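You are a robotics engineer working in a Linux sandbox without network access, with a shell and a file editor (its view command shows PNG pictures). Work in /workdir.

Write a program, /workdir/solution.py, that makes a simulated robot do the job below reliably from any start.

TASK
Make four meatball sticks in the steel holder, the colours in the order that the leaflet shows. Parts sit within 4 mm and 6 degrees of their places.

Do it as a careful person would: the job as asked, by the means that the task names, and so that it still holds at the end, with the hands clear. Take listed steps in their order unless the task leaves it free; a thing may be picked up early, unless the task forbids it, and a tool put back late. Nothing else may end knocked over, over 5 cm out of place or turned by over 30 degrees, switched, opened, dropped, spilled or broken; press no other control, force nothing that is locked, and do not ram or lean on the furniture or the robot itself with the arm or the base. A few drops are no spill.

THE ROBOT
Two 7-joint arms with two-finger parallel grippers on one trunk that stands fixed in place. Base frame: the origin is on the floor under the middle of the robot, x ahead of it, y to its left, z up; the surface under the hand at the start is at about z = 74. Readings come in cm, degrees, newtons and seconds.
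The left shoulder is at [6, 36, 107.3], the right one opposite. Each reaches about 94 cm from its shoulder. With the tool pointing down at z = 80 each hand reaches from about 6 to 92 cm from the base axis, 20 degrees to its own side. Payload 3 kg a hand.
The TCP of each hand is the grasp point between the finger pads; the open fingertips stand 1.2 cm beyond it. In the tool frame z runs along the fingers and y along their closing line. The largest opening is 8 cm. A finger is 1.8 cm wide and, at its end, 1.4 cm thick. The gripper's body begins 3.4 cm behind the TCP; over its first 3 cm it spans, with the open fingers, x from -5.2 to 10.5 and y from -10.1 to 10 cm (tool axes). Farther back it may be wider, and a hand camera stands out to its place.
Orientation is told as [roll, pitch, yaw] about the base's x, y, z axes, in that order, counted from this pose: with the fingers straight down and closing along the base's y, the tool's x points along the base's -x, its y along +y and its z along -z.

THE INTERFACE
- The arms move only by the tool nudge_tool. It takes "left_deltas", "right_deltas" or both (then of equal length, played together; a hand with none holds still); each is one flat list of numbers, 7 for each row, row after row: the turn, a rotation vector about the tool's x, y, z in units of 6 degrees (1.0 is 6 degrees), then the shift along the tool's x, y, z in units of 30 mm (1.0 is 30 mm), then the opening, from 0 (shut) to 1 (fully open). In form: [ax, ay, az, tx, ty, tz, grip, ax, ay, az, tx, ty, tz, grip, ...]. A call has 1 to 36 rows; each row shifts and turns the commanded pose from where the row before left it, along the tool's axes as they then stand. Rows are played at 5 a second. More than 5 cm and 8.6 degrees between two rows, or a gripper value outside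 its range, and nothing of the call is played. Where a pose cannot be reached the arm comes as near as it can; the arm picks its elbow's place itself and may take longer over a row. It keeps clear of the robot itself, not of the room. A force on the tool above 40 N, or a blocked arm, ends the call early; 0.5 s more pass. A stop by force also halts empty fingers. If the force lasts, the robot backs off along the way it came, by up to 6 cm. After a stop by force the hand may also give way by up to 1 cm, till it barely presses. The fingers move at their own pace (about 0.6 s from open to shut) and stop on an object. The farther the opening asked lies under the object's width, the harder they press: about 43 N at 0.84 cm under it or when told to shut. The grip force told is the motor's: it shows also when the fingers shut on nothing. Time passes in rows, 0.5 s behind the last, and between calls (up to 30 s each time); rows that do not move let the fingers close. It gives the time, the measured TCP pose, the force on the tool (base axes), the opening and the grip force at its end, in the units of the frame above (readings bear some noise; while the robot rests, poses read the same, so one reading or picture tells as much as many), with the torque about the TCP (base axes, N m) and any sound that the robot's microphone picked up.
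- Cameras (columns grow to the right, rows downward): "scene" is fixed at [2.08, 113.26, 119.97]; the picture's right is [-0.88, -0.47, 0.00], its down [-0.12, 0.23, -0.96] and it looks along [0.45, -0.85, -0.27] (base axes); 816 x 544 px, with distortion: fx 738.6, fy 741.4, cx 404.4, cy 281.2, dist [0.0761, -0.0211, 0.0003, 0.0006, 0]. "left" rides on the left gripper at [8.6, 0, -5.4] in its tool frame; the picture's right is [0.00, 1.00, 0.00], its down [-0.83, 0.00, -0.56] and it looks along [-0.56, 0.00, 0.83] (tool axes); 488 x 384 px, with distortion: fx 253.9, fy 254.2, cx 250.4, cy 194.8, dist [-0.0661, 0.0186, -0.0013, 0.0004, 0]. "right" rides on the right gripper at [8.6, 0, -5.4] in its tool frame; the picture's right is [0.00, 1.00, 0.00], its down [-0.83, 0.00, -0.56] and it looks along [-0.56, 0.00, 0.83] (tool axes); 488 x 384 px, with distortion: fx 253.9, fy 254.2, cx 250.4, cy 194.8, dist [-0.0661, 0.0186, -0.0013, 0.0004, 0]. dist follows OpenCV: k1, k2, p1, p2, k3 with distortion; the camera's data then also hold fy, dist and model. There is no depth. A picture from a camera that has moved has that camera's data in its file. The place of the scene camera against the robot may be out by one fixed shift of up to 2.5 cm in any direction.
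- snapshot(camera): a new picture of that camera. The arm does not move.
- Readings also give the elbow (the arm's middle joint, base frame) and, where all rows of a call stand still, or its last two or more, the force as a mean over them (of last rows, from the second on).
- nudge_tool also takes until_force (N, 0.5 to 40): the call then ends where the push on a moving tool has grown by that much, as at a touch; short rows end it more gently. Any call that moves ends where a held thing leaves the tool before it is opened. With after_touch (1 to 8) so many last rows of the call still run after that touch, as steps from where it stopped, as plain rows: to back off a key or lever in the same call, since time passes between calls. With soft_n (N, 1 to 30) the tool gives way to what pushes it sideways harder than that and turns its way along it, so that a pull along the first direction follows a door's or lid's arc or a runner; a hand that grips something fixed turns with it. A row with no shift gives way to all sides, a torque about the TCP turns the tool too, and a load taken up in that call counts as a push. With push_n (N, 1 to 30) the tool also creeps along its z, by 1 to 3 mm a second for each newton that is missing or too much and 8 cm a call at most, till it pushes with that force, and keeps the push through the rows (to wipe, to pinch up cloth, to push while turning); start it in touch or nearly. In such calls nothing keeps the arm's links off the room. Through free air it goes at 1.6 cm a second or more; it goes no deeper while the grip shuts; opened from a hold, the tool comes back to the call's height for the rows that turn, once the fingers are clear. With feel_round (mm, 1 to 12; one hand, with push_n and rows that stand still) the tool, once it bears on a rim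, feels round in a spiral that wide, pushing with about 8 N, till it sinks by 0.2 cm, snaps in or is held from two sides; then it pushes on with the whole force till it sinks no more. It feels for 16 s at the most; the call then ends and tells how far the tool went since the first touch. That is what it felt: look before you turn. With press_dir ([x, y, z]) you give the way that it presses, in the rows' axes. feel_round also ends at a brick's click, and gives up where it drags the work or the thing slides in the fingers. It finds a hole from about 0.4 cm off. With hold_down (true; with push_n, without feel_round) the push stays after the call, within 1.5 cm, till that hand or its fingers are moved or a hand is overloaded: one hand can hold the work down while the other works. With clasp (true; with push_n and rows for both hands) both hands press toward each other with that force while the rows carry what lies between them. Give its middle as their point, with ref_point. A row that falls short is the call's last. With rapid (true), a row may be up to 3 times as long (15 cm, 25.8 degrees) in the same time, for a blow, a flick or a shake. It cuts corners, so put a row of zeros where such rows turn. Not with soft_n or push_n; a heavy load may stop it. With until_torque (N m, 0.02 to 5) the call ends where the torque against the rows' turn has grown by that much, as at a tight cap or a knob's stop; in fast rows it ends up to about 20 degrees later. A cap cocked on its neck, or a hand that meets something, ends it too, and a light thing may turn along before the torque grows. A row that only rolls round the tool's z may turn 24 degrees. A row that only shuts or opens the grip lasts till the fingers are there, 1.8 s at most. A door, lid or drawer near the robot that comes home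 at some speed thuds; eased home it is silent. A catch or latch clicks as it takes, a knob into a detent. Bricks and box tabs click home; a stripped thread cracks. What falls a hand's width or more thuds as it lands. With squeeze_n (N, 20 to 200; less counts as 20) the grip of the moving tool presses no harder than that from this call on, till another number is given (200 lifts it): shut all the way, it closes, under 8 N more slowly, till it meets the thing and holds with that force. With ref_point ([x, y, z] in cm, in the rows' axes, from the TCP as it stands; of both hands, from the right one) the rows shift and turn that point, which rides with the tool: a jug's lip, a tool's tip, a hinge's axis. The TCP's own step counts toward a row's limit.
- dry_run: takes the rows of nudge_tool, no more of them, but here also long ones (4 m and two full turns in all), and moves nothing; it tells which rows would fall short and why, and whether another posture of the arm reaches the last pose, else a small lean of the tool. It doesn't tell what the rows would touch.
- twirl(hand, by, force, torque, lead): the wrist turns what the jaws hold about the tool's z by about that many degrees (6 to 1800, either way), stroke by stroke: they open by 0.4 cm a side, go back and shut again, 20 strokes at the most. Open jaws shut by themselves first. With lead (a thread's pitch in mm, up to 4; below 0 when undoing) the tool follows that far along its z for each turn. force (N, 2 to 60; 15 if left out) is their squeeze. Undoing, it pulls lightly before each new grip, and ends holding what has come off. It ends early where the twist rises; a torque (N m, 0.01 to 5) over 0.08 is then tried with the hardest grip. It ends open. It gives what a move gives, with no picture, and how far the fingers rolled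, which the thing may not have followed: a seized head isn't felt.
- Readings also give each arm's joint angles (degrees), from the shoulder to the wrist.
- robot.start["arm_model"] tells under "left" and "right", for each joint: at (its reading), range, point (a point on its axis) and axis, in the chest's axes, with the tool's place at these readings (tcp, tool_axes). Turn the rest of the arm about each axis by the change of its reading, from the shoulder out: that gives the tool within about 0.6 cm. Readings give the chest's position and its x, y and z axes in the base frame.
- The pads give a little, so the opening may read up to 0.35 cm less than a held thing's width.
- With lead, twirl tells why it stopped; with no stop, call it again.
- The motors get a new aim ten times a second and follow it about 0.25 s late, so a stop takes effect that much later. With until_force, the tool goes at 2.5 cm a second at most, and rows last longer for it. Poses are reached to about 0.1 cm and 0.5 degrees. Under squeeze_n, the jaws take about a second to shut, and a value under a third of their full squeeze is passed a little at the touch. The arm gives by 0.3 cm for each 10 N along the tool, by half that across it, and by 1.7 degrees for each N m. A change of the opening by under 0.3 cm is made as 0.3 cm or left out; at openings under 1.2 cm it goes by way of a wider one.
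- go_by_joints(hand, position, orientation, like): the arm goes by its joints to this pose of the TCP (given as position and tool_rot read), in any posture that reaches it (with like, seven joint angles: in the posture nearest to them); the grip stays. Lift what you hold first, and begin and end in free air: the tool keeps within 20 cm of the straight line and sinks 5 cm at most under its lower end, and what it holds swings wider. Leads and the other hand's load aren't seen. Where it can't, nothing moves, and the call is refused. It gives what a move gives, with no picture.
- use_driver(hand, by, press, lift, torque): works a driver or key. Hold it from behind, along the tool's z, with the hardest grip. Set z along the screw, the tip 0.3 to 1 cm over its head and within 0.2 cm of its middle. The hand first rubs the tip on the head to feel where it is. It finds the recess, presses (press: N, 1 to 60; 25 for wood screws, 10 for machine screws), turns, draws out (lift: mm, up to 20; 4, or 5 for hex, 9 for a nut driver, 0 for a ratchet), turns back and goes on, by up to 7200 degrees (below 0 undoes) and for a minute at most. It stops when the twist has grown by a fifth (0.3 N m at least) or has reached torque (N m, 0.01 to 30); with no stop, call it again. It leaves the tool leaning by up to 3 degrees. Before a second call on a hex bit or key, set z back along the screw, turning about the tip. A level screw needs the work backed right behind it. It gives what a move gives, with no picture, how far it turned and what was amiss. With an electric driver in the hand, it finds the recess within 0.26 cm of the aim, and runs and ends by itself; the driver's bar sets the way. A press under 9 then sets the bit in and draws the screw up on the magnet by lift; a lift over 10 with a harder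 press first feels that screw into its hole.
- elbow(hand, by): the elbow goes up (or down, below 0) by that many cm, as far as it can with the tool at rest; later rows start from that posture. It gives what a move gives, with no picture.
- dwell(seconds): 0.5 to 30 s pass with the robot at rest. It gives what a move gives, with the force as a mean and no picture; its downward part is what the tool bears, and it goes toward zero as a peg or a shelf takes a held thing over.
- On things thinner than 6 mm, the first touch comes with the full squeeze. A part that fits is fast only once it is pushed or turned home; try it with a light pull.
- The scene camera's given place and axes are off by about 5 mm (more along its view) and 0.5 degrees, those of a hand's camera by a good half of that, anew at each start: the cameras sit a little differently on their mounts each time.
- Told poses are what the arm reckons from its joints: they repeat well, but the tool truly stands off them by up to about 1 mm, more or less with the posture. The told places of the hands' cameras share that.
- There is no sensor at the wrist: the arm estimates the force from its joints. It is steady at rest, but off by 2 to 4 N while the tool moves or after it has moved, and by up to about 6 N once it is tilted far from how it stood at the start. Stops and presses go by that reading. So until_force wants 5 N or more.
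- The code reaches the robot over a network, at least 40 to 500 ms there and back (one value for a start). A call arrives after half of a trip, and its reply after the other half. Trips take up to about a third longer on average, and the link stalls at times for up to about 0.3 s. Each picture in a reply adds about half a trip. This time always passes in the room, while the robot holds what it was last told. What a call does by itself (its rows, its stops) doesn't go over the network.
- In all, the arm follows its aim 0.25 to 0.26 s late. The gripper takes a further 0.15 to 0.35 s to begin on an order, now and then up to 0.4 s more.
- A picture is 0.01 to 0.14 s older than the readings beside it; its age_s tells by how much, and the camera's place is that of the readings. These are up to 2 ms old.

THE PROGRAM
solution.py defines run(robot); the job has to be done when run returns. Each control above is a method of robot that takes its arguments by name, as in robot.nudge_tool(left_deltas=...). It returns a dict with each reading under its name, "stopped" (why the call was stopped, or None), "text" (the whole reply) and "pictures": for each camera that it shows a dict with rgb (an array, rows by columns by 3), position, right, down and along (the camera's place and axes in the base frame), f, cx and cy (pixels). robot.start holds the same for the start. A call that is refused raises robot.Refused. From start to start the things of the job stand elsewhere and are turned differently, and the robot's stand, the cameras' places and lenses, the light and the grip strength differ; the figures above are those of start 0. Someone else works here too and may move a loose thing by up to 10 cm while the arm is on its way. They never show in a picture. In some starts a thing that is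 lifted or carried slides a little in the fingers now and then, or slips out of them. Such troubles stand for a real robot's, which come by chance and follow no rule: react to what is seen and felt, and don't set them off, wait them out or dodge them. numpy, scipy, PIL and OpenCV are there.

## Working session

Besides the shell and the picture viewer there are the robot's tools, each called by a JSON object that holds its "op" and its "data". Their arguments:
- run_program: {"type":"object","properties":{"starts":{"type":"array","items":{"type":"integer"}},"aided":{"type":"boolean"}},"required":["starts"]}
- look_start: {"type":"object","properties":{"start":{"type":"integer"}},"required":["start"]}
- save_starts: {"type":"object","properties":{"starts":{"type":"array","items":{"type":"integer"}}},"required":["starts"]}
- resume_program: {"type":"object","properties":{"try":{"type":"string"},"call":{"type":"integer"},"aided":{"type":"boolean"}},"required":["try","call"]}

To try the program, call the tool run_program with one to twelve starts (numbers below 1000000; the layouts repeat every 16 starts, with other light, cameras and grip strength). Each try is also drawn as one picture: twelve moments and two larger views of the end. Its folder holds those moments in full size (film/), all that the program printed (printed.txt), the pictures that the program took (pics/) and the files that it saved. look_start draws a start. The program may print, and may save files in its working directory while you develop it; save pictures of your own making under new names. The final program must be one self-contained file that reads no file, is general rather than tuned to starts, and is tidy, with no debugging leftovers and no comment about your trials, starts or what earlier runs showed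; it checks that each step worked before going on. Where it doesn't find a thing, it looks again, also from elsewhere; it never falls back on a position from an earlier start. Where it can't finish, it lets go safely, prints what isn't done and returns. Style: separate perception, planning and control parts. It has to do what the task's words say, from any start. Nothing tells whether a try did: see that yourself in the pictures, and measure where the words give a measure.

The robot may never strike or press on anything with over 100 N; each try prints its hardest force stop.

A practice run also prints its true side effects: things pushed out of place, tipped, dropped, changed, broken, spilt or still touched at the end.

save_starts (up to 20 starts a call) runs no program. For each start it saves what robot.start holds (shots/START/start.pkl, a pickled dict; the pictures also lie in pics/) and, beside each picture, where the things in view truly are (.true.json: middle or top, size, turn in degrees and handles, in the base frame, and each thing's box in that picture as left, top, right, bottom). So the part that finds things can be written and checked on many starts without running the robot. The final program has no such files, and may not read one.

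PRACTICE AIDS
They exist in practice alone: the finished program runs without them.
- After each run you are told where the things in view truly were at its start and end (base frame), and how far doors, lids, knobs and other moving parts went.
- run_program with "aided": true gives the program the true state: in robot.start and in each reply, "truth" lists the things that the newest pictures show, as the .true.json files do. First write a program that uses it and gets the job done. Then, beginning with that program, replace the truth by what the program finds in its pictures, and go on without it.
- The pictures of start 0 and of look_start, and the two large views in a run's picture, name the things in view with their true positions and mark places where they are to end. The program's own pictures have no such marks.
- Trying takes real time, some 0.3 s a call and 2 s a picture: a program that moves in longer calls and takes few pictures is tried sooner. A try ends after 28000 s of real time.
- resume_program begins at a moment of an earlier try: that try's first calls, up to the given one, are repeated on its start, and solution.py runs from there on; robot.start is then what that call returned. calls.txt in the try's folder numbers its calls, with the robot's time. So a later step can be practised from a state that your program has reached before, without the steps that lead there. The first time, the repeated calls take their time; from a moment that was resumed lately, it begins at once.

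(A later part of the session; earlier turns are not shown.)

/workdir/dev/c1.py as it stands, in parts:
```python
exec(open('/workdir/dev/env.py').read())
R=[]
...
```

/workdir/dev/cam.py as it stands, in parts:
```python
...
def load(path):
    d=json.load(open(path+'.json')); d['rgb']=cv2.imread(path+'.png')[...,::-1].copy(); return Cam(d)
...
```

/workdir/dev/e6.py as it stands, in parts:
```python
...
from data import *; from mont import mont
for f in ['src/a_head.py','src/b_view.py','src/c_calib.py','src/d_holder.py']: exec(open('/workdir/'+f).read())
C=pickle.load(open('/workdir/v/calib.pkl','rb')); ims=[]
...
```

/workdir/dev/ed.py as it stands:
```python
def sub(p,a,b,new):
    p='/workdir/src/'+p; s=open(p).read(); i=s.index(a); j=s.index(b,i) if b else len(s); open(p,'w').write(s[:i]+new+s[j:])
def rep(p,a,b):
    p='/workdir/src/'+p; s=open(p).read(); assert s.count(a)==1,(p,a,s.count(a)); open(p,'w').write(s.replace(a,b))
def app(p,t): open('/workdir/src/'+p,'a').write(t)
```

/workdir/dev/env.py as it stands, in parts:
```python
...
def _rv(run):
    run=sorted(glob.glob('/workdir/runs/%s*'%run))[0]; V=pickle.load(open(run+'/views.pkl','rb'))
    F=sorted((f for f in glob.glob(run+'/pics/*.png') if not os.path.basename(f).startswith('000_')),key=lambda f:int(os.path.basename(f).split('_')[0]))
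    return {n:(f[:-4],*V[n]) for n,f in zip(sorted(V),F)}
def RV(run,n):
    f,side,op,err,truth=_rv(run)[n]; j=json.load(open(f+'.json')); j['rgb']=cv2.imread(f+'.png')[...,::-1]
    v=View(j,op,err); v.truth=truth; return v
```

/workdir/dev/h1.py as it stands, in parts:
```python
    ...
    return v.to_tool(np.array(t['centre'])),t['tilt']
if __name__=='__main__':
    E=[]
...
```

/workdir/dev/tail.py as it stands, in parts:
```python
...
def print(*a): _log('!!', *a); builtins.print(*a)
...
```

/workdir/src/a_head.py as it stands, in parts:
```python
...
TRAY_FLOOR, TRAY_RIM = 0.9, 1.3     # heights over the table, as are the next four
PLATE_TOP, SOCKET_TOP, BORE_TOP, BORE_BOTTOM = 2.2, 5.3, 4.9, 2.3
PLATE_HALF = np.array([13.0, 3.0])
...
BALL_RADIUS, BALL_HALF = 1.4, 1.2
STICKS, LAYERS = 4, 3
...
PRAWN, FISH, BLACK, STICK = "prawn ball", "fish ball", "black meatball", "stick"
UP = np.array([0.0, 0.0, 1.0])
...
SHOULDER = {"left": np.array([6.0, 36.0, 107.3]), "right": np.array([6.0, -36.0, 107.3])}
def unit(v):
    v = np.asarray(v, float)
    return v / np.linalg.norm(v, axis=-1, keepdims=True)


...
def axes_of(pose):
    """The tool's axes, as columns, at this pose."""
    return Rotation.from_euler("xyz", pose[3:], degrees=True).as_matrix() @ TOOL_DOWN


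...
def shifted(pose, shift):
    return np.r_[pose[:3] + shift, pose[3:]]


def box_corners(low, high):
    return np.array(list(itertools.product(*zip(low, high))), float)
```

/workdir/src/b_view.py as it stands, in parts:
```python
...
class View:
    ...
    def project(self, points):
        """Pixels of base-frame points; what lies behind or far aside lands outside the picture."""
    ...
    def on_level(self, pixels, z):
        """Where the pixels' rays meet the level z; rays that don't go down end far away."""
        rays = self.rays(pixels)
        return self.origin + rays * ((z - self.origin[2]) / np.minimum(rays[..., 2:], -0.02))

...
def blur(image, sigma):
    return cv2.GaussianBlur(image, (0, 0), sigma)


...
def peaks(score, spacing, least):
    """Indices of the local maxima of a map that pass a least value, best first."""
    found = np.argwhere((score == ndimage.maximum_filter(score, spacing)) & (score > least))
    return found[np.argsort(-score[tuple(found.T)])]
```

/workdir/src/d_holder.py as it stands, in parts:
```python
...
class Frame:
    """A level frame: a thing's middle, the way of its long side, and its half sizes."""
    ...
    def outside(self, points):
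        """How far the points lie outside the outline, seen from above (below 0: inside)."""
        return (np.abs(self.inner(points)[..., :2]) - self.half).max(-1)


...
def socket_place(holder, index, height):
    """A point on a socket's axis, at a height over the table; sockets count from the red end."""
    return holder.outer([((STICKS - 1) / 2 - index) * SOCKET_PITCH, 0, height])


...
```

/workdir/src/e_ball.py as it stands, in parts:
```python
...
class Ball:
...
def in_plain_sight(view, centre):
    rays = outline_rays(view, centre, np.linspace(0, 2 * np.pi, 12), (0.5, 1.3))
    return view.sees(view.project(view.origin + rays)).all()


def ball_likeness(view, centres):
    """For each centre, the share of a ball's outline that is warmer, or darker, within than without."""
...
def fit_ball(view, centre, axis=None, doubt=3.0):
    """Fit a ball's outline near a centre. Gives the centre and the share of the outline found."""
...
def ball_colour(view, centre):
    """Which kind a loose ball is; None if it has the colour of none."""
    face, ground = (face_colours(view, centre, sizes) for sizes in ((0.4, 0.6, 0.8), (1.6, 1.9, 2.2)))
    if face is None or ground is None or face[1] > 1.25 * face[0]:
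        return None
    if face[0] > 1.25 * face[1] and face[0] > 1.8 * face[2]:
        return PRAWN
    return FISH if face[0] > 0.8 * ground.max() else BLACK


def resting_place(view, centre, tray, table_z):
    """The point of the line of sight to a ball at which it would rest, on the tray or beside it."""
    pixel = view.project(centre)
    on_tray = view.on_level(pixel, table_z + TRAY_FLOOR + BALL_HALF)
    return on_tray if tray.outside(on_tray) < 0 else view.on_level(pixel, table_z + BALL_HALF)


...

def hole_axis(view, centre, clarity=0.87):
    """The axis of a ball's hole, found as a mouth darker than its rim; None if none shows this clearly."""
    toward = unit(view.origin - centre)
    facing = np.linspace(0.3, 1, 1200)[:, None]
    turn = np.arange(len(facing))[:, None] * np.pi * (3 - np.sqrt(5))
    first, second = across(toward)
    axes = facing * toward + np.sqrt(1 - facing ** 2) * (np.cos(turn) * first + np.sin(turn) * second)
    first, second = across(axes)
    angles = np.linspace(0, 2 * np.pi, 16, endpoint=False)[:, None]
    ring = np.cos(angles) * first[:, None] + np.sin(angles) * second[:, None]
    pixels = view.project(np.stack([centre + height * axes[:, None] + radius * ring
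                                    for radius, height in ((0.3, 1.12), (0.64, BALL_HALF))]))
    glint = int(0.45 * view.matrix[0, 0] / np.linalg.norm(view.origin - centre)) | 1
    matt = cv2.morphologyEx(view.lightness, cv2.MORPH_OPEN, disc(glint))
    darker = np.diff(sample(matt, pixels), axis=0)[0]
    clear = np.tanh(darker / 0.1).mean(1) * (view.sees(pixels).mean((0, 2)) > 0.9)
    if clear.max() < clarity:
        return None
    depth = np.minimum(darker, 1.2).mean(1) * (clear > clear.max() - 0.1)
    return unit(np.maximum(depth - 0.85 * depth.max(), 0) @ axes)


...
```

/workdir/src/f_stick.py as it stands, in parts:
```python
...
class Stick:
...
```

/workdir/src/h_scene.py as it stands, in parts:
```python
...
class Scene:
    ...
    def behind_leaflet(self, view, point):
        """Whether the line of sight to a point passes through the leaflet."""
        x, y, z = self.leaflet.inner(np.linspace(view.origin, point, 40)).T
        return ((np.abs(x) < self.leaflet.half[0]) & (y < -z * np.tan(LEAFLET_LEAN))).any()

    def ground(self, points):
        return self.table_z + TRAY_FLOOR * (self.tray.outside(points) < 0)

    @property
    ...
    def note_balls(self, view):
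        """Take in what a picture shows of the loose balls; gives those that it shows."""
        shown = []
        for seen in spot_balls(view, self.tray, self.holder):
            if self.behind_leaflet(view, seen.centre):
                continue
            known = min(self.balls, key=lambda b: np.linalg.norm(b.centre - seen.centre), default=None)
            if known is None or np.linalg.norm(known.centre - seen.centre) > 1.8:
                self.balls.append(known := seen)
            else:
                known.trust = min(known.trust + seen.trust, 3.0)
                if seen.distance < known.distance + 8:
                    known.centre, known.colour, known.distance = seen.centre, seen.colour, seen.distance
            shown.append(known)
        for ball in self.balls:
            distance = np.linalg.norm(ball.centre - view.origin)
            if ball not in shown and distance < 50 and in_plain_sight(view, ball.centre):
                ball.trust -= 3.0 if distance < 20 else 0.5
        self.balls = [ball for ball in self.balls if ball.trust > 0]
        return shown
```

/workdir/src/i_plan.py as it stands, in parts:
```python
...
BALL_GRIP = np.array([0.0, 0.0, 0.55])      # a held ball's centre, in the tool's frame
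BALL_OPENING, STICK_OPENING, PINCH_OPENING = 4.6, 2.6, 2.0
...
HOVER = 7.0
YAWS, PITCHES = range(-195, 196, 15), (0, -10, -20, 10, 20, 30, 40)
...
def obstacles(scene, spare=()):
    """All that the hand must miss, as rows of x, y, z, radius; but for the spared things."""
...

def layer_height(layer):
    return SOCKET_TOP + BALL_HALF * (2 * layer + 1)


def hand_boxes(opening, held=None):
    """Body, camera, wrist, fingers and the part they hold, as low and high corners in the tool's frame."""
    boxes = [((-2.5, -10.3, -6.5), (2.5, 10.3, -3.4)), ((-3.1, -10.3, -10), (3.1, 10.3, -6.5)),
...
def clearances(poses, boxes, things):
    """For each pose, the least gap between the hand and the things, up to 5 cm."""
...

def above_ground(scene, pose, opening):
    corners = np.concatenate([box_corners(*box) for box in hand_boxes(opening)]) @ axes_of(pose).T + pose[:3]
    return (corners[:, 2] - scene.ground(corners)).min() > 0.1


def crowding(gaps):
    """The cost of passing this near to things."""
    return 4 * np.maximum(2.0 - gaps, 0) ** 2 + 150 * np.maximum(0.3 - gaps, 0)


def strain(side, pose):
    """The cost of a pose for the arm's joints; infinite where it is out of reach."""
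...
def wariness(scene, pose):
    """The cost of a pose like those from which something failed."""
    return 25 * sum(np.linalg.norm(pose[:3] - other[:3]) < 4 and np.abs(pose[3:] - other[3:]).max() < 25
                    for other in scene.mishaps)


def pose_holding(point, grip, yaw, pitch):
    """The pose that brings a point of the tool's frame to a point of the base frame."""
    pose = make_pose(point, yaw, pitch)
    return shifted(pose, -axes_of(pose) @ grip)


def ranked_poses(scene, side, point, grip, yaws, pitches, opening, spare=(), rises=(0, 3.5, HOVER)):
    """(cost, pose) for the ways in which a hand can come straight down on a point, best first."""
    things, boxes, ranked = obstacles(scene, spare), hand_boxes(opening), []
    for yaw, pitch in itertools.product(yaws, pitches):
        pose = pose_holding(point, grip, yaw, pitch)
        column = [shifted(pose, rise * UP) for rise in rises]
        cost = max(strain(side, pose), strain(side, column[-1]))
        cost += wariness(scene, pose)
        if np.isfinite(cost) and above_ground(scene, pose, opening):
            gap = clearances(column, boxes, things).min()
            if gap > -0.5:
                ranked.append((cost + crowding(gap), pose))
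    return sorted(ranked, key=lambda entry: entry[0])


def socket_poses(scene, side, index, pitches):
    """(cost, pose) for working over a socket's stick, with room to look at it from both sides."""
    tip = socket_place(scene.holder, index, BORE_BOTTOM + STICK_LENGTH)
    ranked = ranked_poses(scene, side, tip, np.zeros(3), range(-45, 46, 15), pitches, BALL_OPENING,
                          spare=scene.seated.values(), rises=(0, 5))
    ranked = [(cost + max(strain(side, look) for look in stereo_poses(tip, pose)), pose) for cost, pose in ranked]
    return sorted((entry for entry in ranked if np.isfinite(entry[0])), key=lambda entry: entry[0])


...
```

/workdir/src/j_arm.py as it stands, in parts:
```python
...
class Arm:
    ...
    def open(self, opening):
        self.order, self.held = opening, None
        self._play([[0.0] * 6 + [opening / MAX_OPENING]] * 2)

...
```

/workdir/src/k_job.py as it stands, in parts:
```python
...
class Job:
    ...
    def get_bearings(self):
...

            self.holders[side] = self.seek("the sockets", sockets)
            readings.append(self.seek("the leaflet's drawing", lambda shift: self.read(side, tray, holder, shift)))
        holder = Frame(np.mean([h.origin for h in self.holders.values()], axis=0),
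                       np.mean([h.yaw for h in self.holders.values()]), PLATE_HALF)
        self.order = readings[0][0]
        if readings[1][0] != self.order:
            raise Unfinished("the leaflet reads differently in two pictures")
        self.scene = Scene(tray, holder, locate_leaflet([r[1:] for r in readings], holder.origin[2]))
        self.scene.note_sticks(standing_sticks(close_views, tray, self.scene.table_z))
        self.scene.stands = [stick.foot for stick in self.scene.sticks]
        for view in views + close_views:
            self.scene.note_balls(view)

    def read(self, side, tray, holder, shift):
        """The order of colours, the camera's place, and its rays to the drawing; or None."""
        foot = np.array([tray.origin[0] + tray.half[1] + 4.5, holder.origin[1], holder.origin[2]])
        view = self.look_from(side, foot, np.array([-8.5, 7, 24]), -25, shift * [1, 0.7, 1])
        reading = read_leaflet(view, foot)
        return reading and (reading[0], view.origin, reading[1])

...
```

```bash
cd /workdir && cat > dev/c3.py <<'E'
import pickle,numpy as np
np.set_printoptions(suppress=True,precision=2,linewidth=200)
R=[r for r in pickle.load(open('/workdir/v/colours.pkl','rb')) if r['c'][2]<79 and r['ground'] is not None]
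for near in (0,1):
  for nm,f in dict(ground=lambda r:r['ground'].max(),mn=lambda r:min(r['ground'].max(),r['all'].max()),geo=lambda r:np.sqrt(r['ground'].max()*r['all'].max()),g3=lambda r:r['ground'].max()**.7*r['all'].max()**.3).items():
    a=np.sort([r['face'][0]/f(r) for r in R if r['k']==0 and (r['d']<22)==near]); b=np.sort([r['face'][0]/f(r) for r in R if r['k']==1 and (r['d']<22)==near])
    print(near,nm,len(a),len(b),a[[0,1,2,5,10,20]],b[[-20,-10,-6,-5,-4,-3,-2,-1]])
E
python dev/c3.py
```

```text
0 ground 2040 1314 [0.82 0.85 0.85 0.9  0.93 0.98] [0.65 0.67 0.76 0.78 0.8  0.81 0.85 1.49]
0 mn 2040 1314 [0.9  0.91 0.93 0.97 0.98 1.02] [0.65 0.67 0.76 0.78 0.8  0.81 0.85 1.49]
0 geo 2040 1314 [0.88 0.89 0.9  0.91 0.92 0.95] [0.62 0.65 0.68 0.69 0.71 0.72 0.75 1.38]
0 g3 2040 1314 [0.87 0.87 0.89 0.9  0.94 0.98] [0.62 0.65 0.71 0.72 0.74 0.75 0.79 1.43]
1 ground 125 81 [0.77 0.78 0.78 0.79 0.92 1.14] [0.53 0.57 0.57 0.58 0.62 0.63 0.65 0.67]
1 mn 125 81 [0.92 0.92 0.92 0.93 1.11 1.29] [0.55 0.57 0.58 0.58 0.62 0.63 0.65 0.67]
1 geo 125 81 [0.85 0.85 0.85 0.86 1.01 1.19] [0.51 0.54 0.56 0.57 0.59 0.59 0.6  0.6 ]
1 g3 125 81 [0.82 0.82 0.82 0.83 1.01 1.17] [0.52 0.55 0.57 0.58 0.61 0.61 0.61 0.63]
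```

```bash
cd /workdir && cat src/d_holder.py src/f_stick.py; cat dev/dropb.py; grep -h -B3 "slipped" runs/0*/out.txt | grep -v "^--" | cut -c1-200 | grep -v "look V" | tail -40
```

```text
# ---- tray and holder -----------------------------------------------------------------

@dataclass
class Frame:
    """A level frame: a thing's middle, the way of its long side, and its half sizes."""
    origin: np.ndarray
    yaw: float
    half: np.ndarray

    @property
    def axes(self):
        return np.array([heading(self.yaw), heading(self.yaw + 90), UP]).T

    def outer(self, local):
        return self.origin + np.asarray(local) @ self.axes.T

    def inner(self, points):
        return (np.asarray(points) - self.origin) @ self.axes

    def outside(self, points):
        """How far the points lie outside the outline, seen from above (below 0: inside)."""
        return (np.abs(self.inner(points)[..., :2]) - self.half).max(-1)


def is_green(rgb):
    return (rgb[..., 1] > 1.3 * rgb[..., 0]) & (rgb[..., 1] > 1.15 * rgb[..., 2]) & (rgb[..., 1] > 25)


def is_red(rgb):
    return (rgb[..., 0] > 1.5 * rgb[..., 1]) & (rgb[..., 1] < 1.35 * rgb[..., 2]) & (rgb[..., 0] > 30)


def plan_view(views, test, z):
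    """A grid of points at level z and the share of the views in which each passes a colour test."""
    x, y = np.meshgrid(np.arange(25, 110, 0.25), np.arange(-80, 80, 0.25), indexing="ij")
    points = np.dstack([x, y, np.full(x.shape, z)])
    passed, seen = np.zeros(x.shape), np.zeros(x.shape)
    for view in views:
        pixels = view.project(points)
        weight = view.sees(pixels) / np.linalg.norm(points - view.origin, axis=2) ** 3
        passed += weight * sample(test(view.smooth).astype(np.float32), pixels)
        seen += weight
    return points, np.where(seen > 0, passed / np.maximum(seen, 1e-12), np.nan)


def largest_patch(points, mask, width):
    """The box round the largest part of a mask that is at least this wide, or None."""
    brush = disc(int(4 * width) | 1)
    labels, count = ndimage.label(cv2.morphologyEx(mask.astype(np.uint8), cv2.MORPH_OPEN, brush))
    if count == 0:
        return None
    patch = points[labels == np.bincount(labels.ravel())[1:].argmax() + 1]
    middle, size, yaw = cv2.minAreaRect(patch[:, :2].astype(np.float32))
    yaw = (yaw + (90 if size[1] > size[0] else 0)) % 180
    return Frame(np.r_[middle, patch[0, 2]], yaw, np.array(sorted(size, reverse=True)) / 2)


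def find_tray(views, table_z):
    points, green = plan_view(views, is_green, table_z + TRAY_FLOOR)
    tray = largest_patch(points, green > 0.5, 2.0)
    return tray if tray is not None and tray.half[0] > PLATE_HALF[0] else None


def find_holder(views, tray, table_z):
    """The holder's rough frame, on the table, with the long axis toward the red end; or None."""
    points, green = plan_view(views, is_green, table_z + PLATE_TOP)
    plate = largest_patch(points, (green < 0.5) & (tray.outside(points) < -1.5), 4.0)
    if plate is None or np.abs(plate.half - PLATE_HALF).max() > 2.5:
        return None
    _, red = plan_view(views, is_red, table_z + PLATE_TOP + 0.5)
    along = plate.inner(points[(red > 0.3) & (plate.outside(points) < 2.0)])[:, 0]
    if len(along) < 20:
        return None
    return Frame(np.r_[plate.origin[:2], table_z], plate.yaw - 180 * (np.median(along) < 0), PLATE_HALF)


def socket_place(holder, index, height):
    """A point on a socket's axis, at a height over the table; sockets count from the red end."""
    return holder.outer([((STICKS - 1) / 2 - index) * SOCKET_PITCH, 0, height])


def fit_holder(views, holder):
    """Fit the holder's frame to the dark bores of its empty sockets; None if they are not found."""
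    steps = np.arange(-2.0, 2.01, 0.05)
    patch = np.dstack([*np.meshgrid(steps, steps, indexing="ij"), np.zeros((len(steps),) * 2)])
    within = np.linalg.norm(patch, axis=2) < 1.3
    sightings = []
    for view, index in itertools.product(views, range(STICKS)):
        points = socket_place(holder, index, BORE_TOP) + patch
        pixels = view.project(points)
        if view.sees(pixels[within]).all() and angle_between(view.origin - points[0, 0], UP) < 42:
            light = sample(view.lightness, pixels)
            depth = (blur(light, 7.0) - blur(light, 2.0)) * within
            if depth.max() > 0.15:
                bore = np.average(points, axis=(0, 1), weights=np.maximum(depth - 0.8 * depth.max(), 0))
                sightings.append((index, view.origin, unit(bore - view.origin)))
    if len({index for index, *_ in sightings}) < 3:
        return None

    def misses(p):
        frame = Frame(p[:3], p[3], PLATE_HALF)
        return np.array([np.cross(ray, socket_place(frame, index, BORE_TOP) - origin)
                         for index, origin, ray in sightings])

    best = least_squares(lambda p: np.r_[misses(p).ravel(), 0.2 * (p[2] - holder.origin[2])],
                         np.r_[holder.origin, holder.yaw], loss="soft_l1", f_scale=0.06).x
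    return Frame(best[:3], best[3], PLATE_HALF) if np.median(np.linalg.norm(misses(best), axis=1)) < 0.15 else None


# ---- sticks --------------------------------------------------------------------------

@dataclass(eq=False)
class Stick:
    foot: np.ndarray
    tip: np.ndarray

    @property
    def axis(self):
        return unit(self.tip - self.foot)

    @property
    def fallen(self):
        return angle_between(self.axis, UP) > 12

    def at(self, distances):
        """Points at these distances from the foot."""
        return self.foot + np.asarray(distances)[..., None] * self.axis


def probes_beside(view, points, axis, offsets):
    """For points on a line, the points at these offsets to its sides as a camera sees it."""
    return points[:, None] + unit(np.cross(axis, points - view.origin))[:, None] * offsets[:, None]


def stick_profiles(view, points, axis, reach):
    """How much warmer than its two sides a stick-wide band is, at offsets beside each point.

    Gives that contrast (zero where hidden) and the probed points, both by point and offset.
    """
    probes = probes_beside(view, points, axis, np.arange(-reach - 0.45, reach + 0.46, 0.05))
    pixels = view.project(probes)
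    warmth = ndimage.gaussian_filter1d(sample(view.warmth, pixels), 1.6, axis=1)
    seen = view.sees(pixels)
    contrast = warmth[:, 9:-9] - np.maximum(warmth[:, :-18], warmth[:, 18:])
    return np.maximum(contrast, 0) * (seen[:, 9:-9] & seen[:, :-18] & seen[:, 18:]), probes[:, 9:-9]


def fit_stick(views, stick, span=(3.5, 13.2), foot_doubt=1.0, reaches=(1.2, 0.4)):
    """Fit a stick's line to the pictures, along a span of its length.

    Gives the stick, moved only sideways, and for each picture the share of the span that shows it.
    """
    stations, sideways = np.linspace(*span, 32), np.array(across(stick.axis))

    def moved(shift):
        foot, tip = np.array([stick.foot, stick.tip]) + shift.reshape(2, 2) @ sideways
        return Stick(foot, foot + STICK_LENGTH * unit(tip - foot))

    shift = np.zeros(4)
    for reach in reaches:
        guess, rays, origins, clear = moved(shift), [], [], []
        for view in views:
            contrast, probes = stick_profiles(view, guess.at(stations), guess.axis, reach)
            middle = ndimage.gaussian_filter1d(contrast, 2.0, axis=1)
            at, _ = crest(middle)
            points = probes[:, 0] + (probes[:, 1] - probes[:, 0]) * at[:, None]
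            rays.append(unit(points - view.origin))
            origins.append(view.origin[None])
            clear.append(contrast.max(1) > 0.18)
        rays, origins, clear = np.array(rays), np.array(origins), np.array(clear)

        def misses(shift):
            line = moved(shift)
            return (unit(np.cross(rays, line.axis)) * (line.foot - origins)).sum(2)

        stiffness = 0.05 / np.array([foot_doubt, foot_doubt, 1.0, 1.0])
        shift = least_squares(lambda s: np.r_[misses(s)[clear], s * stiffness], shift,
                              loss="cauchy", f_scale=reach / 8).x
    return moved(shift), ((np.abs(misses(shift)) < 0.08) & clear).mean(1)


def bamboo_end(view, points, axis, reach=0.1):
    """Where the bamboo ends along points 0.04 cm apart that run out over a stick's end.

    Gives the index of that point, the middle of the bamboo just before it, and how sharply it
    ends (1 at best).
    """
    contrast, probes = stick_profiles(view, points, axis, reach)
    strength = contrast.max(1)
    present = np.clip(strength / (0.7 * np.percentile(strength, 85) + 0.05), 0, 1)
    sums = np.r_[0, np.cumsum(present)]
    drop = (2 * sums[20:-20] - sums[:-40] - sums[40:]) / 20
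    end = 20 + drop.argmax()
    at, _ = crest(ndimage.gaussian_filter1d(contrast[end - 20:end].mean(0), 2.0)[None])
    return end, probes[end, 0] + (probes[end, 1] - probes[end, 0]) * at[0], drop.max()


def held_stick(view, stick):
    """The stick in the fingers (tool frame) as it shows now, for it may have swung about its grip.

    The camera lies in the plane of that swing. So a swing is told only by the foot of a stick that
    hangs along the fingers; of one held across them, only the sideways lean is taken.
    """
    length = -stick.foot @ stick.axis
    grip = stick.at(length)
    if abs(stick.axis[2]) < 0.8:
        fitted, shown = fit_stick([view], Stick(*view.from_tool([stick.foot, stick.tip])), span=(0.5, length - 1.2))
        aside = view.to_tool(fitted.foot)[1] if shown[0] > 0.3 else stick.foot[1]
        foot = np.array([stick.foot[0], aside, stick.foot[2]])
    else:
        arm = (stick.foot - grip) * [1, 0, 1]
        swings = Rotation.from_rotvec(np.arange(-0.6, 0.6, 0.04 / length)[:, None] * [0, 1, 0])
        points = view.from_tool(grip + swings.apply(arm))
        end, edge, sharpness = bamboo_end(view, points, view.tool_axes @ arm, reach=0.6)
        if sharpness < 0.5 or not view.sees(view.project(points[end + 15])):
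            return stick
        foot = view.to_tool(edge - 0.85 * STICK_RADIUS * unit(points[end] - points[end - 1]))
    return Stick(foot, foot + STICK_LENGTH * unit(grip - foot))


def streaks(view):
    """A map of the pixels that belong to something thin and warmer than its two sides."""
    return (cv2.morphologyEx(view.warmth, cv2.MORPH_TOPHAT, np.ones((13, 13))) > 0.2).astype(np.float32)


def standing_sticks(views, tray, table_z):
    """The sticks that stand upright on the tray, roughly placed."""
    x, y = np.meshgrid(*(np.arange(-half, half, 0.25) for half in tray.half), indexing="ij")
    ground = tray.outer(np.dstack([x, y, 0 * x]))[..., :2]
    ridges = [streaks(view) for view in views]
    heights, score = table_z + np.arange(6.0, 14.0), np.zeros(x.shape)
    for z in heights:
        points = np.dstack([ground, np.full(x.shape, z)])
        votes = np.array([np.where(view.sees(pixels), sample(ridge, pixels), np.nan) for view, ridge
                          in zip(views, ridges) for pixels in [view.project(points)]])
        agreed = (np.nansum(votes, 0) > 1.5) & (np.nansum(1 - votes, 0) < 0.6)
        score += blur(ndimage.maximum_filter(agreed, 4).astype(np.float32), 1.0) / len(heights)
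    feet = [np.r_[ground[i, j], table_z + TRAY_FLOOR] for i, j in peaks(score, 13, 0.4)]
    sticks = []
    for foot in feet:
        stick, shown = fit_stick(views, Stick(foot, foot + STICK_LENGTH * UP))
        fresh = all(np.linalg.norm(stick.at(7) - other.at(7)) > 1.5 for other in sticks)
        if fresh and (shown > 0.5).sum() >= 2 and not stick.fallen:
            sticks.append(stick)
    return sticks


def streak_ends(view):
    """The rays to the two ends of each long, straight streak in a picture."""
    mask, ends = (streaks(view) * view.free).astype(np.uint8), []
    for _ in range(16):
        lines = cv2.HoughLines(mask, 3, np.pi / 360, 70)
        if lines is None:
            break
        offset, angle = lines[0, 0]
        normal = np.array([np.cos(angle), np.sin(angle)])
        pixels = np.argwhere(mask)[:, ::-1]
        pixels = pixels[np.abs(pixels @ normal - offset) < 5]
        along = pixels @ [-normal[1], normal[0]]
        run = max(np.split(pixels[along.argsort()], np.flatnonzero(np.diff(np.sort(along)) > 22) + 1), key=len)
        mask[run[:, 1], run[:, 0]] = 0
        if len(run) > 50:
            way = np.linalg.svd(run - run.mean(0), full_matrices=False)[2][0]
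            along = (run - run.mean(0)) @ way
            ends.append(view.rays(run.mean(0) + np.outer([along.min(), along.max()], way)))
    return ends


def meeting_point(first, first_ray, second, second_ray):
    """Where the rays from two places come nearest to each other, and how far apart they are there."""
    a, b = np.linalg.lstsq(np.c_[first_ray, -second_ray], second - first, rcond=None)[0]
    one, other = first + a * first_ray, second + b * second_ray
    return (one + other) / 2, np.linalg.norm(one - other)


def fallen_sticks(views, table_z):
    """The sticks that lie or lean, roughly placed and either way round; the surest come first."""
    found = []
    for (one, ends), (other, other_ends) in itertools.combinations([(v, streak_ends(v)) for v in views], 2):
        for rays, other_rays, way in itertools.product(ends, other_ends, (1, -1)):
            (foot, miss), (tip, tip_miss) = (meeting_point(one.origin, a, other.origin, b)
                                             for a, b in zip(rays, other_rays[::way]))
            fault = max(miss, tip_miss, abs(np.linalg.norm(tip - foot) - STICK_LENGTH) / 2)
            if fault < 0.7 and -1 < min(foot[2], tip[2]) - table_z < SOCKET_TOP + 1:
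                stick = Stick(foot, foot + STICK_LENGTH * unit(tip - foot))
                stick, shown = fit_stick(views, stick, span=(0.8, 13.2))
                if stick.fallen and angle_between(stick.axis, -UP) > 12 and (shown > 0.6).sum() >= 2:
                    found.append((shown[shown > 0.6].sum() - fault, stick))
    return [stick for _, stick in sorted(found, key=lambda entry: -entry[0])]


def end_shape(view, stick):
    """How ill a stick's tip end fits a square end and a point, and how far out each would put it."""
    stations, window = np.arange(-3.4, 2.0, 0.05), np.arange(-2.0, 0.6, 0.05)
    probes = probes_beside(view, stick.at(STICK_LENGTH + stations), stick.axis, np.linspace(-0.5, 0.5, 21))
    yellow = sample(view.rgb[..., 0] - view.rgb[..., 2], view.project(probes))
    amount = yellow[:, 3:-3].mean(1) - (yellow[:, :3].mean(1) + yellow[:, -3:].mean(1)) / 2
    shapes = np.array([np.ones(len(window)), np.minimum(0.4 - 0.6 * window / POINT_LENGTH, 1)]) * (window < 0)
    pieces = np.lib.stride_tricks.sliding_window_view(amount + 1e-6, len(window))
    likeness = unit(ndimage.gaussian_filter1d(shapes, 1.5)) @ unit(pieces).T
    return 1.002 - likeness.max(1), stations[likeness.argmax(1)] - window[0]


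def measure_fallen(views, stick):
    """A fallen stick fitted to close pictures, or None; and whether it is sure which end is the point."""
    stick, shown = fit_stick(views, stick, span=(1.0, 13.0))
    if shown.min() < 0.5 or not stick.fallen:
        return None, False
    ways = [stick, Stick(stick.tip, stick.foot)]
    misfit, beyond = np.moveaxis([[end_shape(view, way) for view in views] for way in ways], 2, 0)
    pointed = np.log(misfit[..., 0] / misfit[..., 1]).sum(1)
    end, *best = np.unravel_index(misfit.argmin(), misfit.shape)
    ends = ways[end].at(beyond[(end, *best)] + np.array([0, STICK_LENGTH]))
    return Stick(*ends if pointed.argmax() == end else ends[::-1]), np.ptp(pointed) > 2.0


# ---- DEV: drop balls on purpose ----
_rng = np.random.default_rng(int(_time.time() * 1000) % 2 ** 31)
_thr = Job.thread_ball; _dropped = set()
def _thr2(s, index, place):
    key = (index, len(s.scene.stacks[index]))
    if key not in _dropped:
        _dropped.add(key)
        a = s.arm; goal = stereo_poses(place[:3], place)[_rng.integers(2)]
        way = s.ways_to(goal)[0]; P = np.concatenate([between(x, y, 1, 5) for x, y in zip([a.pose] + way, way)])
        k = _rng.uniform(0, 1.4); p = P[min(int(k * len(P)), len(P) - 1)].copy()
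        if k > 1: p[1] = place[1] + (p[1] - place[1]) * _rng.uniform(0, 1)
        s.travel(p); a.open(3.6); s.robot.dwell(seconds=3); v = a.look()
        _log('DROP', k, p, [(t['name'].split()[1], t['centre'], t['tilt']) for t in _S['truth'] if 'ball' in t['name'] and t['tilt'] % 180 > 5])
        raise Slip('drop')
    return _thr(s, index, place)
Job.thread_ball = _thr2
def print(*a): _log('!!', *a); str(a[0]).startswith(('Not', 'Done')) and builtins.print(*a)
    > measure_stick  t=278
        #239 l 14  [61.69, 18.42, 92.62] [0.0, -0.1, 0.2] w 0.0 [-2.0, 1.4, -0.5] stopped in row 12 (left hand): the held thing left the tool; the commanded pose is now the measured one heard: thud
        #240 l 2  [61.69, 18.41, 92.62] [0.0, -0.1, 0.2] w 2.6 [-2.1, 0.8, -0.5] 
!! a part slipped out of the left hand
      #124 l 1  [71.18, -4.37, 87.16] [0.7, -0.2, -0.1] w 0.35 [0.0, 1.0, -0.1] 
    #125 l 3  [71.11, -4.47, 92.99] [0.1, 0.1, -0.2] w 0.0 [-1.5, -0.2, -0.5] stopped in row 3 (left hand): the held thing left the tool; the commanded pose is now the measured one
    #126 l 2  [71.11, -4.47, 92.98] [0.1, 0.1, -0.2] w 2.59 [-1.5, -0.1, -0.4] 
!! a part slipped out of the left hand
        #218 r 1  [76.18, -17.48, 87.36] [-0.4, 0.1, 0.2] w 0.36 [0.2, -1.9, -0.1] 
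      #219 r 3  [76.09, -17.34, 93.18] [-0.1, 0.0, 0.2] w 0.0 [0.0, 0.9, -0.5] stopped in row 3 (right hand): the held thing left the tool; the commanded pose is now the measured one
      #220 r 2  [76.1, -17.35, 93.2] [0.0, 0.1, 0.2] w 2.59 [0.2, 1.0, -0.6] 
!! a part slipped out of the right hand
    > measure_stick  t=153
        #143 r 7  [65.68, -17.77, 95.37] [0.3, -0.3, -0.1] w 2.16 [-2.2, 0.2, 1.0] stopped in row 7 (right hand): the held thing left the tool; the commanded pose is now the measured one heard: thud
        #144 r 2  [65.7, -17.8, 95.34] [0.3, -0.3, 0.0] w 3.12 [-2.7, 0.4, 1.0] 
!! a part slipped out of the right hand
        #709 r 1  [77.77, -33.93, 76.58] [0.0, -0.2, -45.0] w 2.57 [-3.5, -1.1, 2.1] 
      #710 r 3  [77.81, -33.82, 83.68] [-0.2, -0.2, -45.0] w 2.11 [-1.8, 2.8, -0.4] stopped in row 3 (right hand): the held thing left the tool; the commanded pose is now the measured one
      #711 r 2  [77.82, -33.85, 83.66] [-0.2, -0.2, -45.0] w 3.12 [-1.7, 2.7, -0.6] 
!! a part slipped out of the right hand
          #436 l 1  [49.67, -1.89, 75.69] [0.2, 0.0, -0.2] w 2.56 [2.2, 0.2, 2.2] 
        #437 l 3  [49.65, -1.86, 82.65] [0.1, -0.2, -0.2] w 2.09 [1.7, -1.3, 1.0] stopped in row 3 (left hand): the held thing left the tool; the commanded pose is now the measured one
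        #438 l 2  [49.67, -1.87, 82.66] [0.1, -0.2, -0.2] w 3.1 [1.3, -1.4, 0.9] 
!! a part slipped out of the left hand
```

```bash
cd /workdir && python - <<'E'
exec(open('dev/ed.py').read())
rep('e_ball.py','''    return FISH if face[0] > 0.8 * ground.max() else BLACK''','''    whole = np.median(view.rgb[::4, ::4], axis=(0, 1))
    return FISH if face[0] > 0.78 * np.sqrt(ground.max() * whole.max()) else BLACK''')
sub('e_ball.py','def resting_place(','def hole_axis','''def resting_place(view, centre, tray, holder):
    """The point of the line of sight to a ball at which it would rest: on the holder's plate, the tray or the table."""
    on_plate, on_tray, on_table = (view.on_level(view.project(centre), holder.origin[2] + height + BALL_HALF)
                                   for height in (PLATE_TOP, TRAY_FLOOR, 0))
    places = [on_tray if tray.outside(on_tray) < 0 else on_table] * (holder.outside(on_tray) > 0.5)
    to_sockets = [np.linalg.norm(socket_place(holder, k, PLATE_TOP + BALL_HALF) - on_plate) for k in range(STICKS)]
    if holder.outside(on_plate) < 0 and min(to_sockets) > 1.7:
        places.append(on_plate)
    return min(places, key=lambda place: np.linalg.norm(place - centre), default=None)


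def spot_balls(view, tray, holder):
    """The balls that one picture shows at rest."""
    height, width = view.free.shape
    pixels = np.dstack(np.meshgrid(np.arange(0, width, 2.5), np.arange(0, height, 2.5)))
    centres = view.on_level(pixels, holder.origin[2] + BALL_HALF + TRAY_FLOOR)
    near = np.linalg.norm(centres - view.origin, axis=2) < 58
    score = np.zeros(near.shape)
    if near.any():
        score[near] = ball_likeness(view, centres[near])
    found = []
    for i, j in peaks(blur(score, 0.8), 7, 0.6)[:24]:
        centre, share = fit_ball(view, centres[i, j])
        place, trust = resting_place(view, centre, tray, holder), share * ball_likeness(view, centre)[0]
        if place is not None and trust > 0.55:
            distance = np.linalg.norm(place - view.origin)
            if np.linalg.norm(centre - place) < 0.14 * distance:
                found.append(Ball(place, ball_colour(view, centre), trust * max(1, 40 / distance), distance))
    kept = []
    for ball in sorted(found, key=lambda b: -b.trust):
        if ball.colour and all(np.linalg.norm(ball.centre - b.centre) > 2.3 for b in kept):
            kept.append(ball)
    return kept


''')
rep('e_ball.py',"* (holder.outside(on_tray) > 0.5)","if holder.outside(on_tray) > 0.5 else []")
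rep('h_scene.py','''    def ground(self, points):
        return self.table_z + TRAY_FLOOR * (self.tray.outside(points) < 0)
''','''    def behind_stack(self, view, point):
        """Whether the line of sight to a point passes through a ball on a stick."""
        places = [socket_place(self.holder, index, layer_height(layer))
                  for index, stack in enumerate(self.stacks) for layer in range(len(stack))]
        return any(np.linalg.norm(np.cross(place - point, unit(view.origin - point))) < BALL_RADIUS for place in places)

    def ground(self, points):
        return self.table_z + np.maximum(TRAY_FLOOR * (self.tray.outside(points) < 0),
                                         PLATE_TOP * (self.holder.outside(points) < 0))
''')
rep('h_scene.py','''            if self.behind_leaflet(view, seen.centre):
                continue''','''            if self.behind_leaflet(view, seen.centre) or self.behind_stack(view, seen.centre):
                continue''')
rep('h_scene.py','''            if ball not in shown and distance < 50 and in_plain_sight(view, ball.centre):
                ball.trust -= 3.0 if distance < 20 else 0.5''','''            if ball not in shown and distance < 50 and in_plain_sight(view, ball.centre):
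                ball.trust -= 3.0 if distance < 20 and not self.behind_stack(view, ball.centre) else 0.5''')
rep('i_plan.py','''def layer_height(layer):
    return SOCKET_TOP + BALL_HALF * (2 * layer + 1)


''','')
rep('d_holder.py','''def fit_holder(''','''def layer_height(layer):
    """The height over the table of a ball's centre on a stick."""
    return SOCKET_TOP + BALL_HALF * (2 * layer + 1)


def fit_holder(''')
rep('a_head.py','PLATE_TOP, SOCKET_TOP, BORE_TOP, BORE_BOTTOM = 2.2,','PLATE_TOP, SOCKET_TOP, BORE_TOP, BORE_BOTTOM = 2.3,')
E
cat > dev/b9.py <<'E'
# spot_balls on recorded runs: false positives / misses, with the plate allowed
exec(open('/workdir/dev/env.py').read())
import re
np.set_printoptions(suppress=True,precision=2,linewidth=200)
def scene_of(name):
    t=open(glob.glob('/workdir/runs/%s*'%name)[0]+'/out.txt').read()
    F=lambda m:Frame(np.array([float(x) for x in m[0].split(',')]),float(m[1].replace('np.float64(','').replace(')','')),np.array([float(x) for x in m[2].split(',')]))
    pat=r'%s  -> Frame\(origin=array\(\[([^\]]*)\]\), yaw=([^,]*), half=array\(\[([^\]]*)\]'
    h=F(re.findall(pat%'fit_holder',t)[0]); lf=F(re.findall(pat%'locate_leaflet',t)[0])
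    return Scene(Frame(np.r_[h.origin[:2]+[3.55,0],74.9],90,np.array([33,12.5])),h,lf)
if __name__=='__main__':
  for name in sys.argv[1:]:
    sc=scene_of(name); fp=tp=pl=0
    for n in _rv(name):
        v=RV(name,n)
        if not v.truth or v.opening<2.9: continue
        T=[t for t in v.truth if 'ball' in t['name']]
        sc.stacks=[[0]*max([0]+[1+round((t['centre'][2]-80.5)/2.45) for t in T if 79<t['centre'][2]<87 and np.linalg.norm((t['centre']-socket_place(sc.holder,k,0))[:2])<1]) for k in range(4)]
        sc.balls=[]
        for b in sc.note_balls(v):
            d=min([np.linalg.norm(b.centre-t['centre']) for t in T],default=99)
            on=sc.holder.outside(b.centre)<0
            if d>1.5: fp+=1; (on or b.distance<30) and print(name,n,'FP',b.colour,b.centre,round(b.trust,2),round(b.distance),'PLATE'*int(on),round(d,1))
            else: tp+=1; pl+=on
    print(name,'tp',tp,'on plate',pl,'fp',fp,flush=True)
E
(python dev/b9.py 012_start10 012_start4 009_start0 011_start2 > v/a.txt &  python dev/b9.py 012_start5 012_start6 012_start8 012_start9 009_start1 009_start2 > v/b.txt; wait); cat v/a.txt v/b.txt | head -90
```

```text
012_start10 tp 252 on plate 7 fp 1
012_start4 tp 140 on plate 0 fp 0
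009_start0 tp 147 on plate 0 fp 0
011_start2 tp 244 on plate 0 fp 0
012_start5 tp 265 on plate 0 fp 0
012_start6 tp 145 on plate 0 fp 0
012_start8 tp 198 on plate 0 fp 0
012_start9 tp 128 on plate 0 fp 0
009_start1 tp 147 on plate 0 fp 0
009_start2 tp 139 on plate 0 fp 0
```

```bash
cd /workdir && cat > dev/p3.py <<'E'
exec(open('/workdir/dev/b9.py').read().split("if __name__")[0])
def full(name,n):
    sc=scene_of(name); sc.stacks=[[0]*k for k in n]
    for k in range(4):
        b=socket_place(sc.holder,k,BORE_BOTTOM); sc.seated[k]=Stick(b,b+14*UP)
    sc.stands=[np.array([sc.holder.origin[0]+11.05,sc.holder.origin[1]+y,74.9]) for y in (-9,-3,3,9)]
    return sc
if __name__=='__main__':
  for n in ((0,0,0,0),(3,3,2,2)):
    sc=full('012_start10',n); o=sc.holder.origin; print(n,o)
    for dx in (-6,-4.5,-2.5,-1.5,0,1.5,2.5,4.5,6,8):
        row=[]
        for dy in (0,1.5,3.25,6.5,9.75,12.2):
            p=o+[dx,dy,0]; p[2]=sc.ground(p)+1.2
            if min(np.linalg.norm((p-socket_place(sc.holder,k,0))[:2]) for k in range(4))<2.35: row.append('   -   '.ljust(20)); continue
            b=Ball(p,FISH); sc.balls=[b]
            r=[(c,pose,s) for s in SHOULDER for c,pose in ranked_poses(sc,s,p,BALL_GRIP,YAWS,(0,-10,-20,10,20,30,40,50,60),BALL_OPENING,[b])]
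            r=min(r,key=lambda e:e[0],default=None)
            row.append(('none' if r is None else '%3.0f %s p%d y%d'%(r[0],r[2][0],r[1][4],r[1][5])).ljust(20))
        print('%5.1f'%dx,*row)
E
python dev/p3.py
```

```text
(0, 0, 0, 0) [65.76 -4.82 74.05]
 -6.0   3 l p-10 y0          3 l p-10 y0          3 l p-10 y0          3 l p-10 y0          3 l p-10 y0          3 l p-10 y0       
 -4.5  13 l p-20 y0         13 l p-20 y0         12 l p-20 y0         12 l p-20 y0         12 l p-20 y0          7 l p-20 y-15     
 -2.5  23 r p20 y180        86 r p20 y180       none                  22 r p20 y180       112 r p20 y135        20 r p20 y180      
 -1.5 none                    -                    -                 none                    -                  35 r p60 y135      
  0.0 none                    -                    -                 none                    -                 110 r p30 y135      
  1.5 none                    -                    -                 none                    -                  52 l p60 y45       
  2.5  21 r p20 y0          85 r p20 y0         none                  26 l p20 y0         109 l p30 y45         20 l p20 y0        
  4.5  10 r p10 y0          32 r p-20 y180       95 r p-10 y180       12 l p10 y0          28 l p-20 y-180      10 l p10 y0        
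  6.0   5 r p0 y0           12 r p-10 y165       15 r p0 y180          5 l p0 y0           11 l p-10 y-165       7 l p-10 y-165    
  8.0   3 r p0 y0            8 r p0 y180          8 r p0 y180          5 l p0 y0            6 l p0 y-180         8 l p0 y0         
(3, 3, 2, 2) [65.76 -4.82 74.05]
 -6.0   6 l p-20 y0          6 l p-20 y0          6 l p-20 y0          6 l p-20 y0          6 l p-20 y0          6 l p-20 y0       
 -4.5  31 r p40 y180       105 l p-20 y0        105 l p-20 y0         31 l p40 y-180      104 l p-20 y0         15 l p-20 y-30     
 -2.5  88 r p40 y180       none                 none                  87 r p40 y180       none                  47 r p60 y135      
 -1.5 none                    -                    -                 none                    -                  35 r p60 y135      
  0.0 none                    -                    -                 none                    -                 none                
  1.5 none                    -                    -                 none                    -                  52 l p60 y45       
  2.5  93 r p20 y0         none                 none                  99 l p20 y0         none                  80 l p50 y45       
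  4.5  38 r p10 y0         125 r p-20 y180      none                  40 l p10 y0         123 l p-20 y-180      19 l p-20 y-150    
  6.0  26 r p-20 y165       20 r p-10 y165       58 r p-10 y180       30 l p-20 y-150      24 l p-20 y-165      15 l p-10 y-150    
  8.0   8 r p0 y180          9 r p0 y180         10 r p0 y180         10 l p0 y-180         8 l p0 y-180         8 l p0 y-180      
```

```bash
cd /workdir && python - <<'E'
exec(open('dev/ed.py').read())
sub('i_plan.py','def above_ground(','def crowding','''def over_ground(scene, pose, boxes):
    """How high the hand's lowest part is over the table, the tray or the plate."""
    corners = np.concatenate([box_corners(*box) for box in boxes]) @ axes_of(pose).T + pose[:3]
    return (corners[:, 2] - scene.ground(corners)).min()


''')
sub('i_plan.py','def ranked_poses(','def socket_poses','''def ranked_poses(scene, side, point, grip, yaws, pitches, opening, spare=(), rises=(0, 3.5, HOVER)):
    """(cost, pose) for the ways in which a hand can come straight down on a point, best first."""
    things, boxes, ranked = obstacles(scene, spare), hand_boxes(opening), []
    for yaw, pitch in itertools.product(yaws, pitches):
        pose = pose_holding(point, grip, yaw, pitch)
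        cost = max(strain(side, pose), strain(side, shifted(pose, rises[-1] * UP))) + wariness(scene, pose)
        lift = max(0.3 - over_ground(scene, pose, boxes), 0) if np.isfinite(cost) else np.inf
        if lift < 0.3:
            gap = clearances([shifted(pose, (lift + rise) * UP) for rise in rises], boxes, things).min()
            if gap > -0.5:
                ranked.append((cost + crowding(gap), shifted(pose, lift * UP)))
    return sorted(ranked, key=lambda entry: entry[0])


''')
E
sed -i 's/(0,-10,-20,10,20,30,40,50,60)/(0,-10,-20,10,20,30,40,50,60,70)/; s/for n in ((0,0,0,0),(3,3,2,2)):/for name,n in (("012_start10",(1,1,0,0)),("012_start10",(3,3,2,2)),("012_start5",(3,3,2,2)),("012_start6",(3,3,2,2))):/; s/sc=full(.012_start10.,n)/sc=full(name,n)/' dev/p3.py; python dev/p3.py
```

```text
(1, 1, 0, 0) [65.76 -4.82 74.05]
 -6.0   3 l p-20 y0          3 l p-20 y0          3 l p-20 y0          3 l p-20 y0          3 l p-20 y0          3 l p-20 y0       
 -4.5  13 l p-20 y0         13 l p-20 y0         13 l p-20 y0         13 l p-20 y0         12 l p-20 y0          8 l p-20 y-15     
 -2.5  31 l p60 y-180       25 l p60 y-180       25 l p60 y-180       31 r p60 y180        72 l p60 y-150       29 r p60 y165      
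 -1.5 none                    -                    -                 none                    -                  26 r p60 y150      
  0.0 none                    -                    -                 none                    -                  86 l p60 y60       
  1.5 none                    -                    -                 none                    -                  52 l p60 y45       
  2.5  93 r p20 y0          85 r p20 y0         none                  99 l p20 y0         132 l p50 y45         80 l p50 y45       
  4.5  11 r p10 y0          32 r p-20 y180      138 r p-10 y180       13 l p10 y0          28 l p-20 y-180      15 l p-20 y-150    
  6.0  11 r p10 y0          16 r p-10 y165       23 r p-10 y165       15 l p10 y0          14 l p10 y30         12 l p-10 y-150    
  8.0   8 r p0 y180          9 r p0 y180         10 r p0 y180         10 l p0 y-180         8 l p0 y-180         8 l p10 y-15      
(3, 3, 2, 2) [65.76 -4.82 74.05]
 -6.0   6 l p-20 y0          6 l p-20 y0          6 l p-20 y0          6 l p-20 y0          6 l p-20 y0          6 l p-20 y0       
 -4.5  20 r p50 y180        20 r p50 y180        20 r p50 y180        20 r p50 y180        21 l p50 y-180       15 l p-20 y-30     
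 -2.5  89 l p40 y-180       66 l p60 y-165       25 l p60 y-180       89 r p40 y180       120 l p60 y-165       29 r p60 y165      
 -1.5 none                    -                    -                 none                    -                  35 r p60 y135      
  0.0 none                    -                    -                 none                    -                  86 l p60 y60       
  1.5 none                    -                    -                 none                    -                  52 l p60 y45       
  2.5  93 r p20 y0         none                 none                  99 l p20 y0         none                  80 l p50 y45       
  4.5  38 r p10 y0         126 r p-20 y180      none                  40 l p10 y0         124 l p-20 y-180      19 l p-20 y-150    
  6.0  26 r p-20 y165       20 r p-10 y165       58 r p-10 y180       30 l p-20 y-150      24 l p-20 y-165      15 l p-10 y-150    
  8.0   8 r p0 y180          9 r p0 y180         10 r p0 y180         10 l p0 y-180         8 l p0 y-180         8 l p0 y-180      
(3, 3, 2, 2) [70.72  0.08 74.02]
 -6.0   6 l p-20 y0          6 l p-20 y0          6 l p-20 y0          6 l p-20 y0          6 l p-20 y0          6 l p-20 y0       
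 -4.5  20 l p50 y-180       21 l p50 y-180       21 l p50 y-180       21 l p50 y-180       21 l p50 y-180       15 l p-20 y-30     
 -2.5  91 l p40 y-180       65 l p60 y-165       25 l p60 y-180       93 l p40 y-180      126 l p60 y-165       29 r p60 y165      
 -1.5 none                    -                    -                 none                    -                  52 r p60 y150      
  0.0 none                    -                    -                 none                    -                  85 l p60 y60       
  1.5 none                    -                    -                 none                    -                 130 l p60 y60       
  2.5 none                 none                 none                 none                 none                 124 l p50 y60       
  4.5 none                 none                 none                  50 l p10 y0         none                  29 l p-20 y-150    
  6.0 none                 none                 none                  40 l p0 y0           60 l p-10 y-180      20 l p-10 y-150    
  8.0  74 l p-10 y0         91 l p10 y-180       88 l p10 y-180       20 l p0 y-180        14 l p0 y-180        12 l p0 y-180      
(3, 3, 2, 2) [60.55 -9.83 74.  ]
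 -6.0   6 l p-20 y0          6 l p-20 y0          6 l p-20 y0          6 l p-20 y0          6 l p-20 y0          6 l p-20 y0       
 -4.5  21 l p50 y-180       21 l p50 y-180       21 l p50 y-180       21 l p50 y-180       22 l p50 y-180       15 l p-20 y-30     
 -2.5  91 l p40 y-180       65 l p60 y-165       25 l p60 y-180       94 l p40 y-180      127 l p60 y-165       29 r p60 y165      
 -1.5 none                    -                    -                 none                    -                  39 r p60 y135      
  0.0 none                    -                    -                 none                    -                  81 l p60 y60       
  1.5 none                    -                    -                 none                    -                  49 l p60 y30       
  2.5  86 r p30 y0         152 r p50 y-15       none                  85 r p30 y0         none                  24 l p60 y45       
  4.5  38 r p10 y0         110 r p-20 y180      110 r p-20 y180       38 l p10 y0         109 r p-20 y180       18 l p-20 y-150    
  6.0  11 r p-20 y180       11 r p-20 y180       11 r p-20 y180       12 r p-20 y180       14 r p-20 y165        9 l p-20 y-165    
  8.0   8 r p0 y180          8 r p0 y180          8 r p0 y180          8 l p0 y-180         7 r p-10 y165        4 l p10 y-15      
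```

```bash
cd /workdir && python - <<'E'
import json,glob
f=sorted(glob.glob('shots/0/pics/*scene*.true.json'))[0]
for t in json.load(open(f)):
    if 'ball' not in t['name']: print(t)
E
ls runs/012_start10; grep -h "not where it was" runs/0*/out.txt | sort | uniq -c
```

```text
calls.txt
film
film.png
out.txt
pics
printed.txt
solution.py
views.pkl
      1 !! a fish ball is not where it was
      1 !! a prawn ball is not where it wasTraceback (most recent call last):
  File "<stdin>", line 4, in <module>
TypeError: string indices must be integers, not 'str'
```

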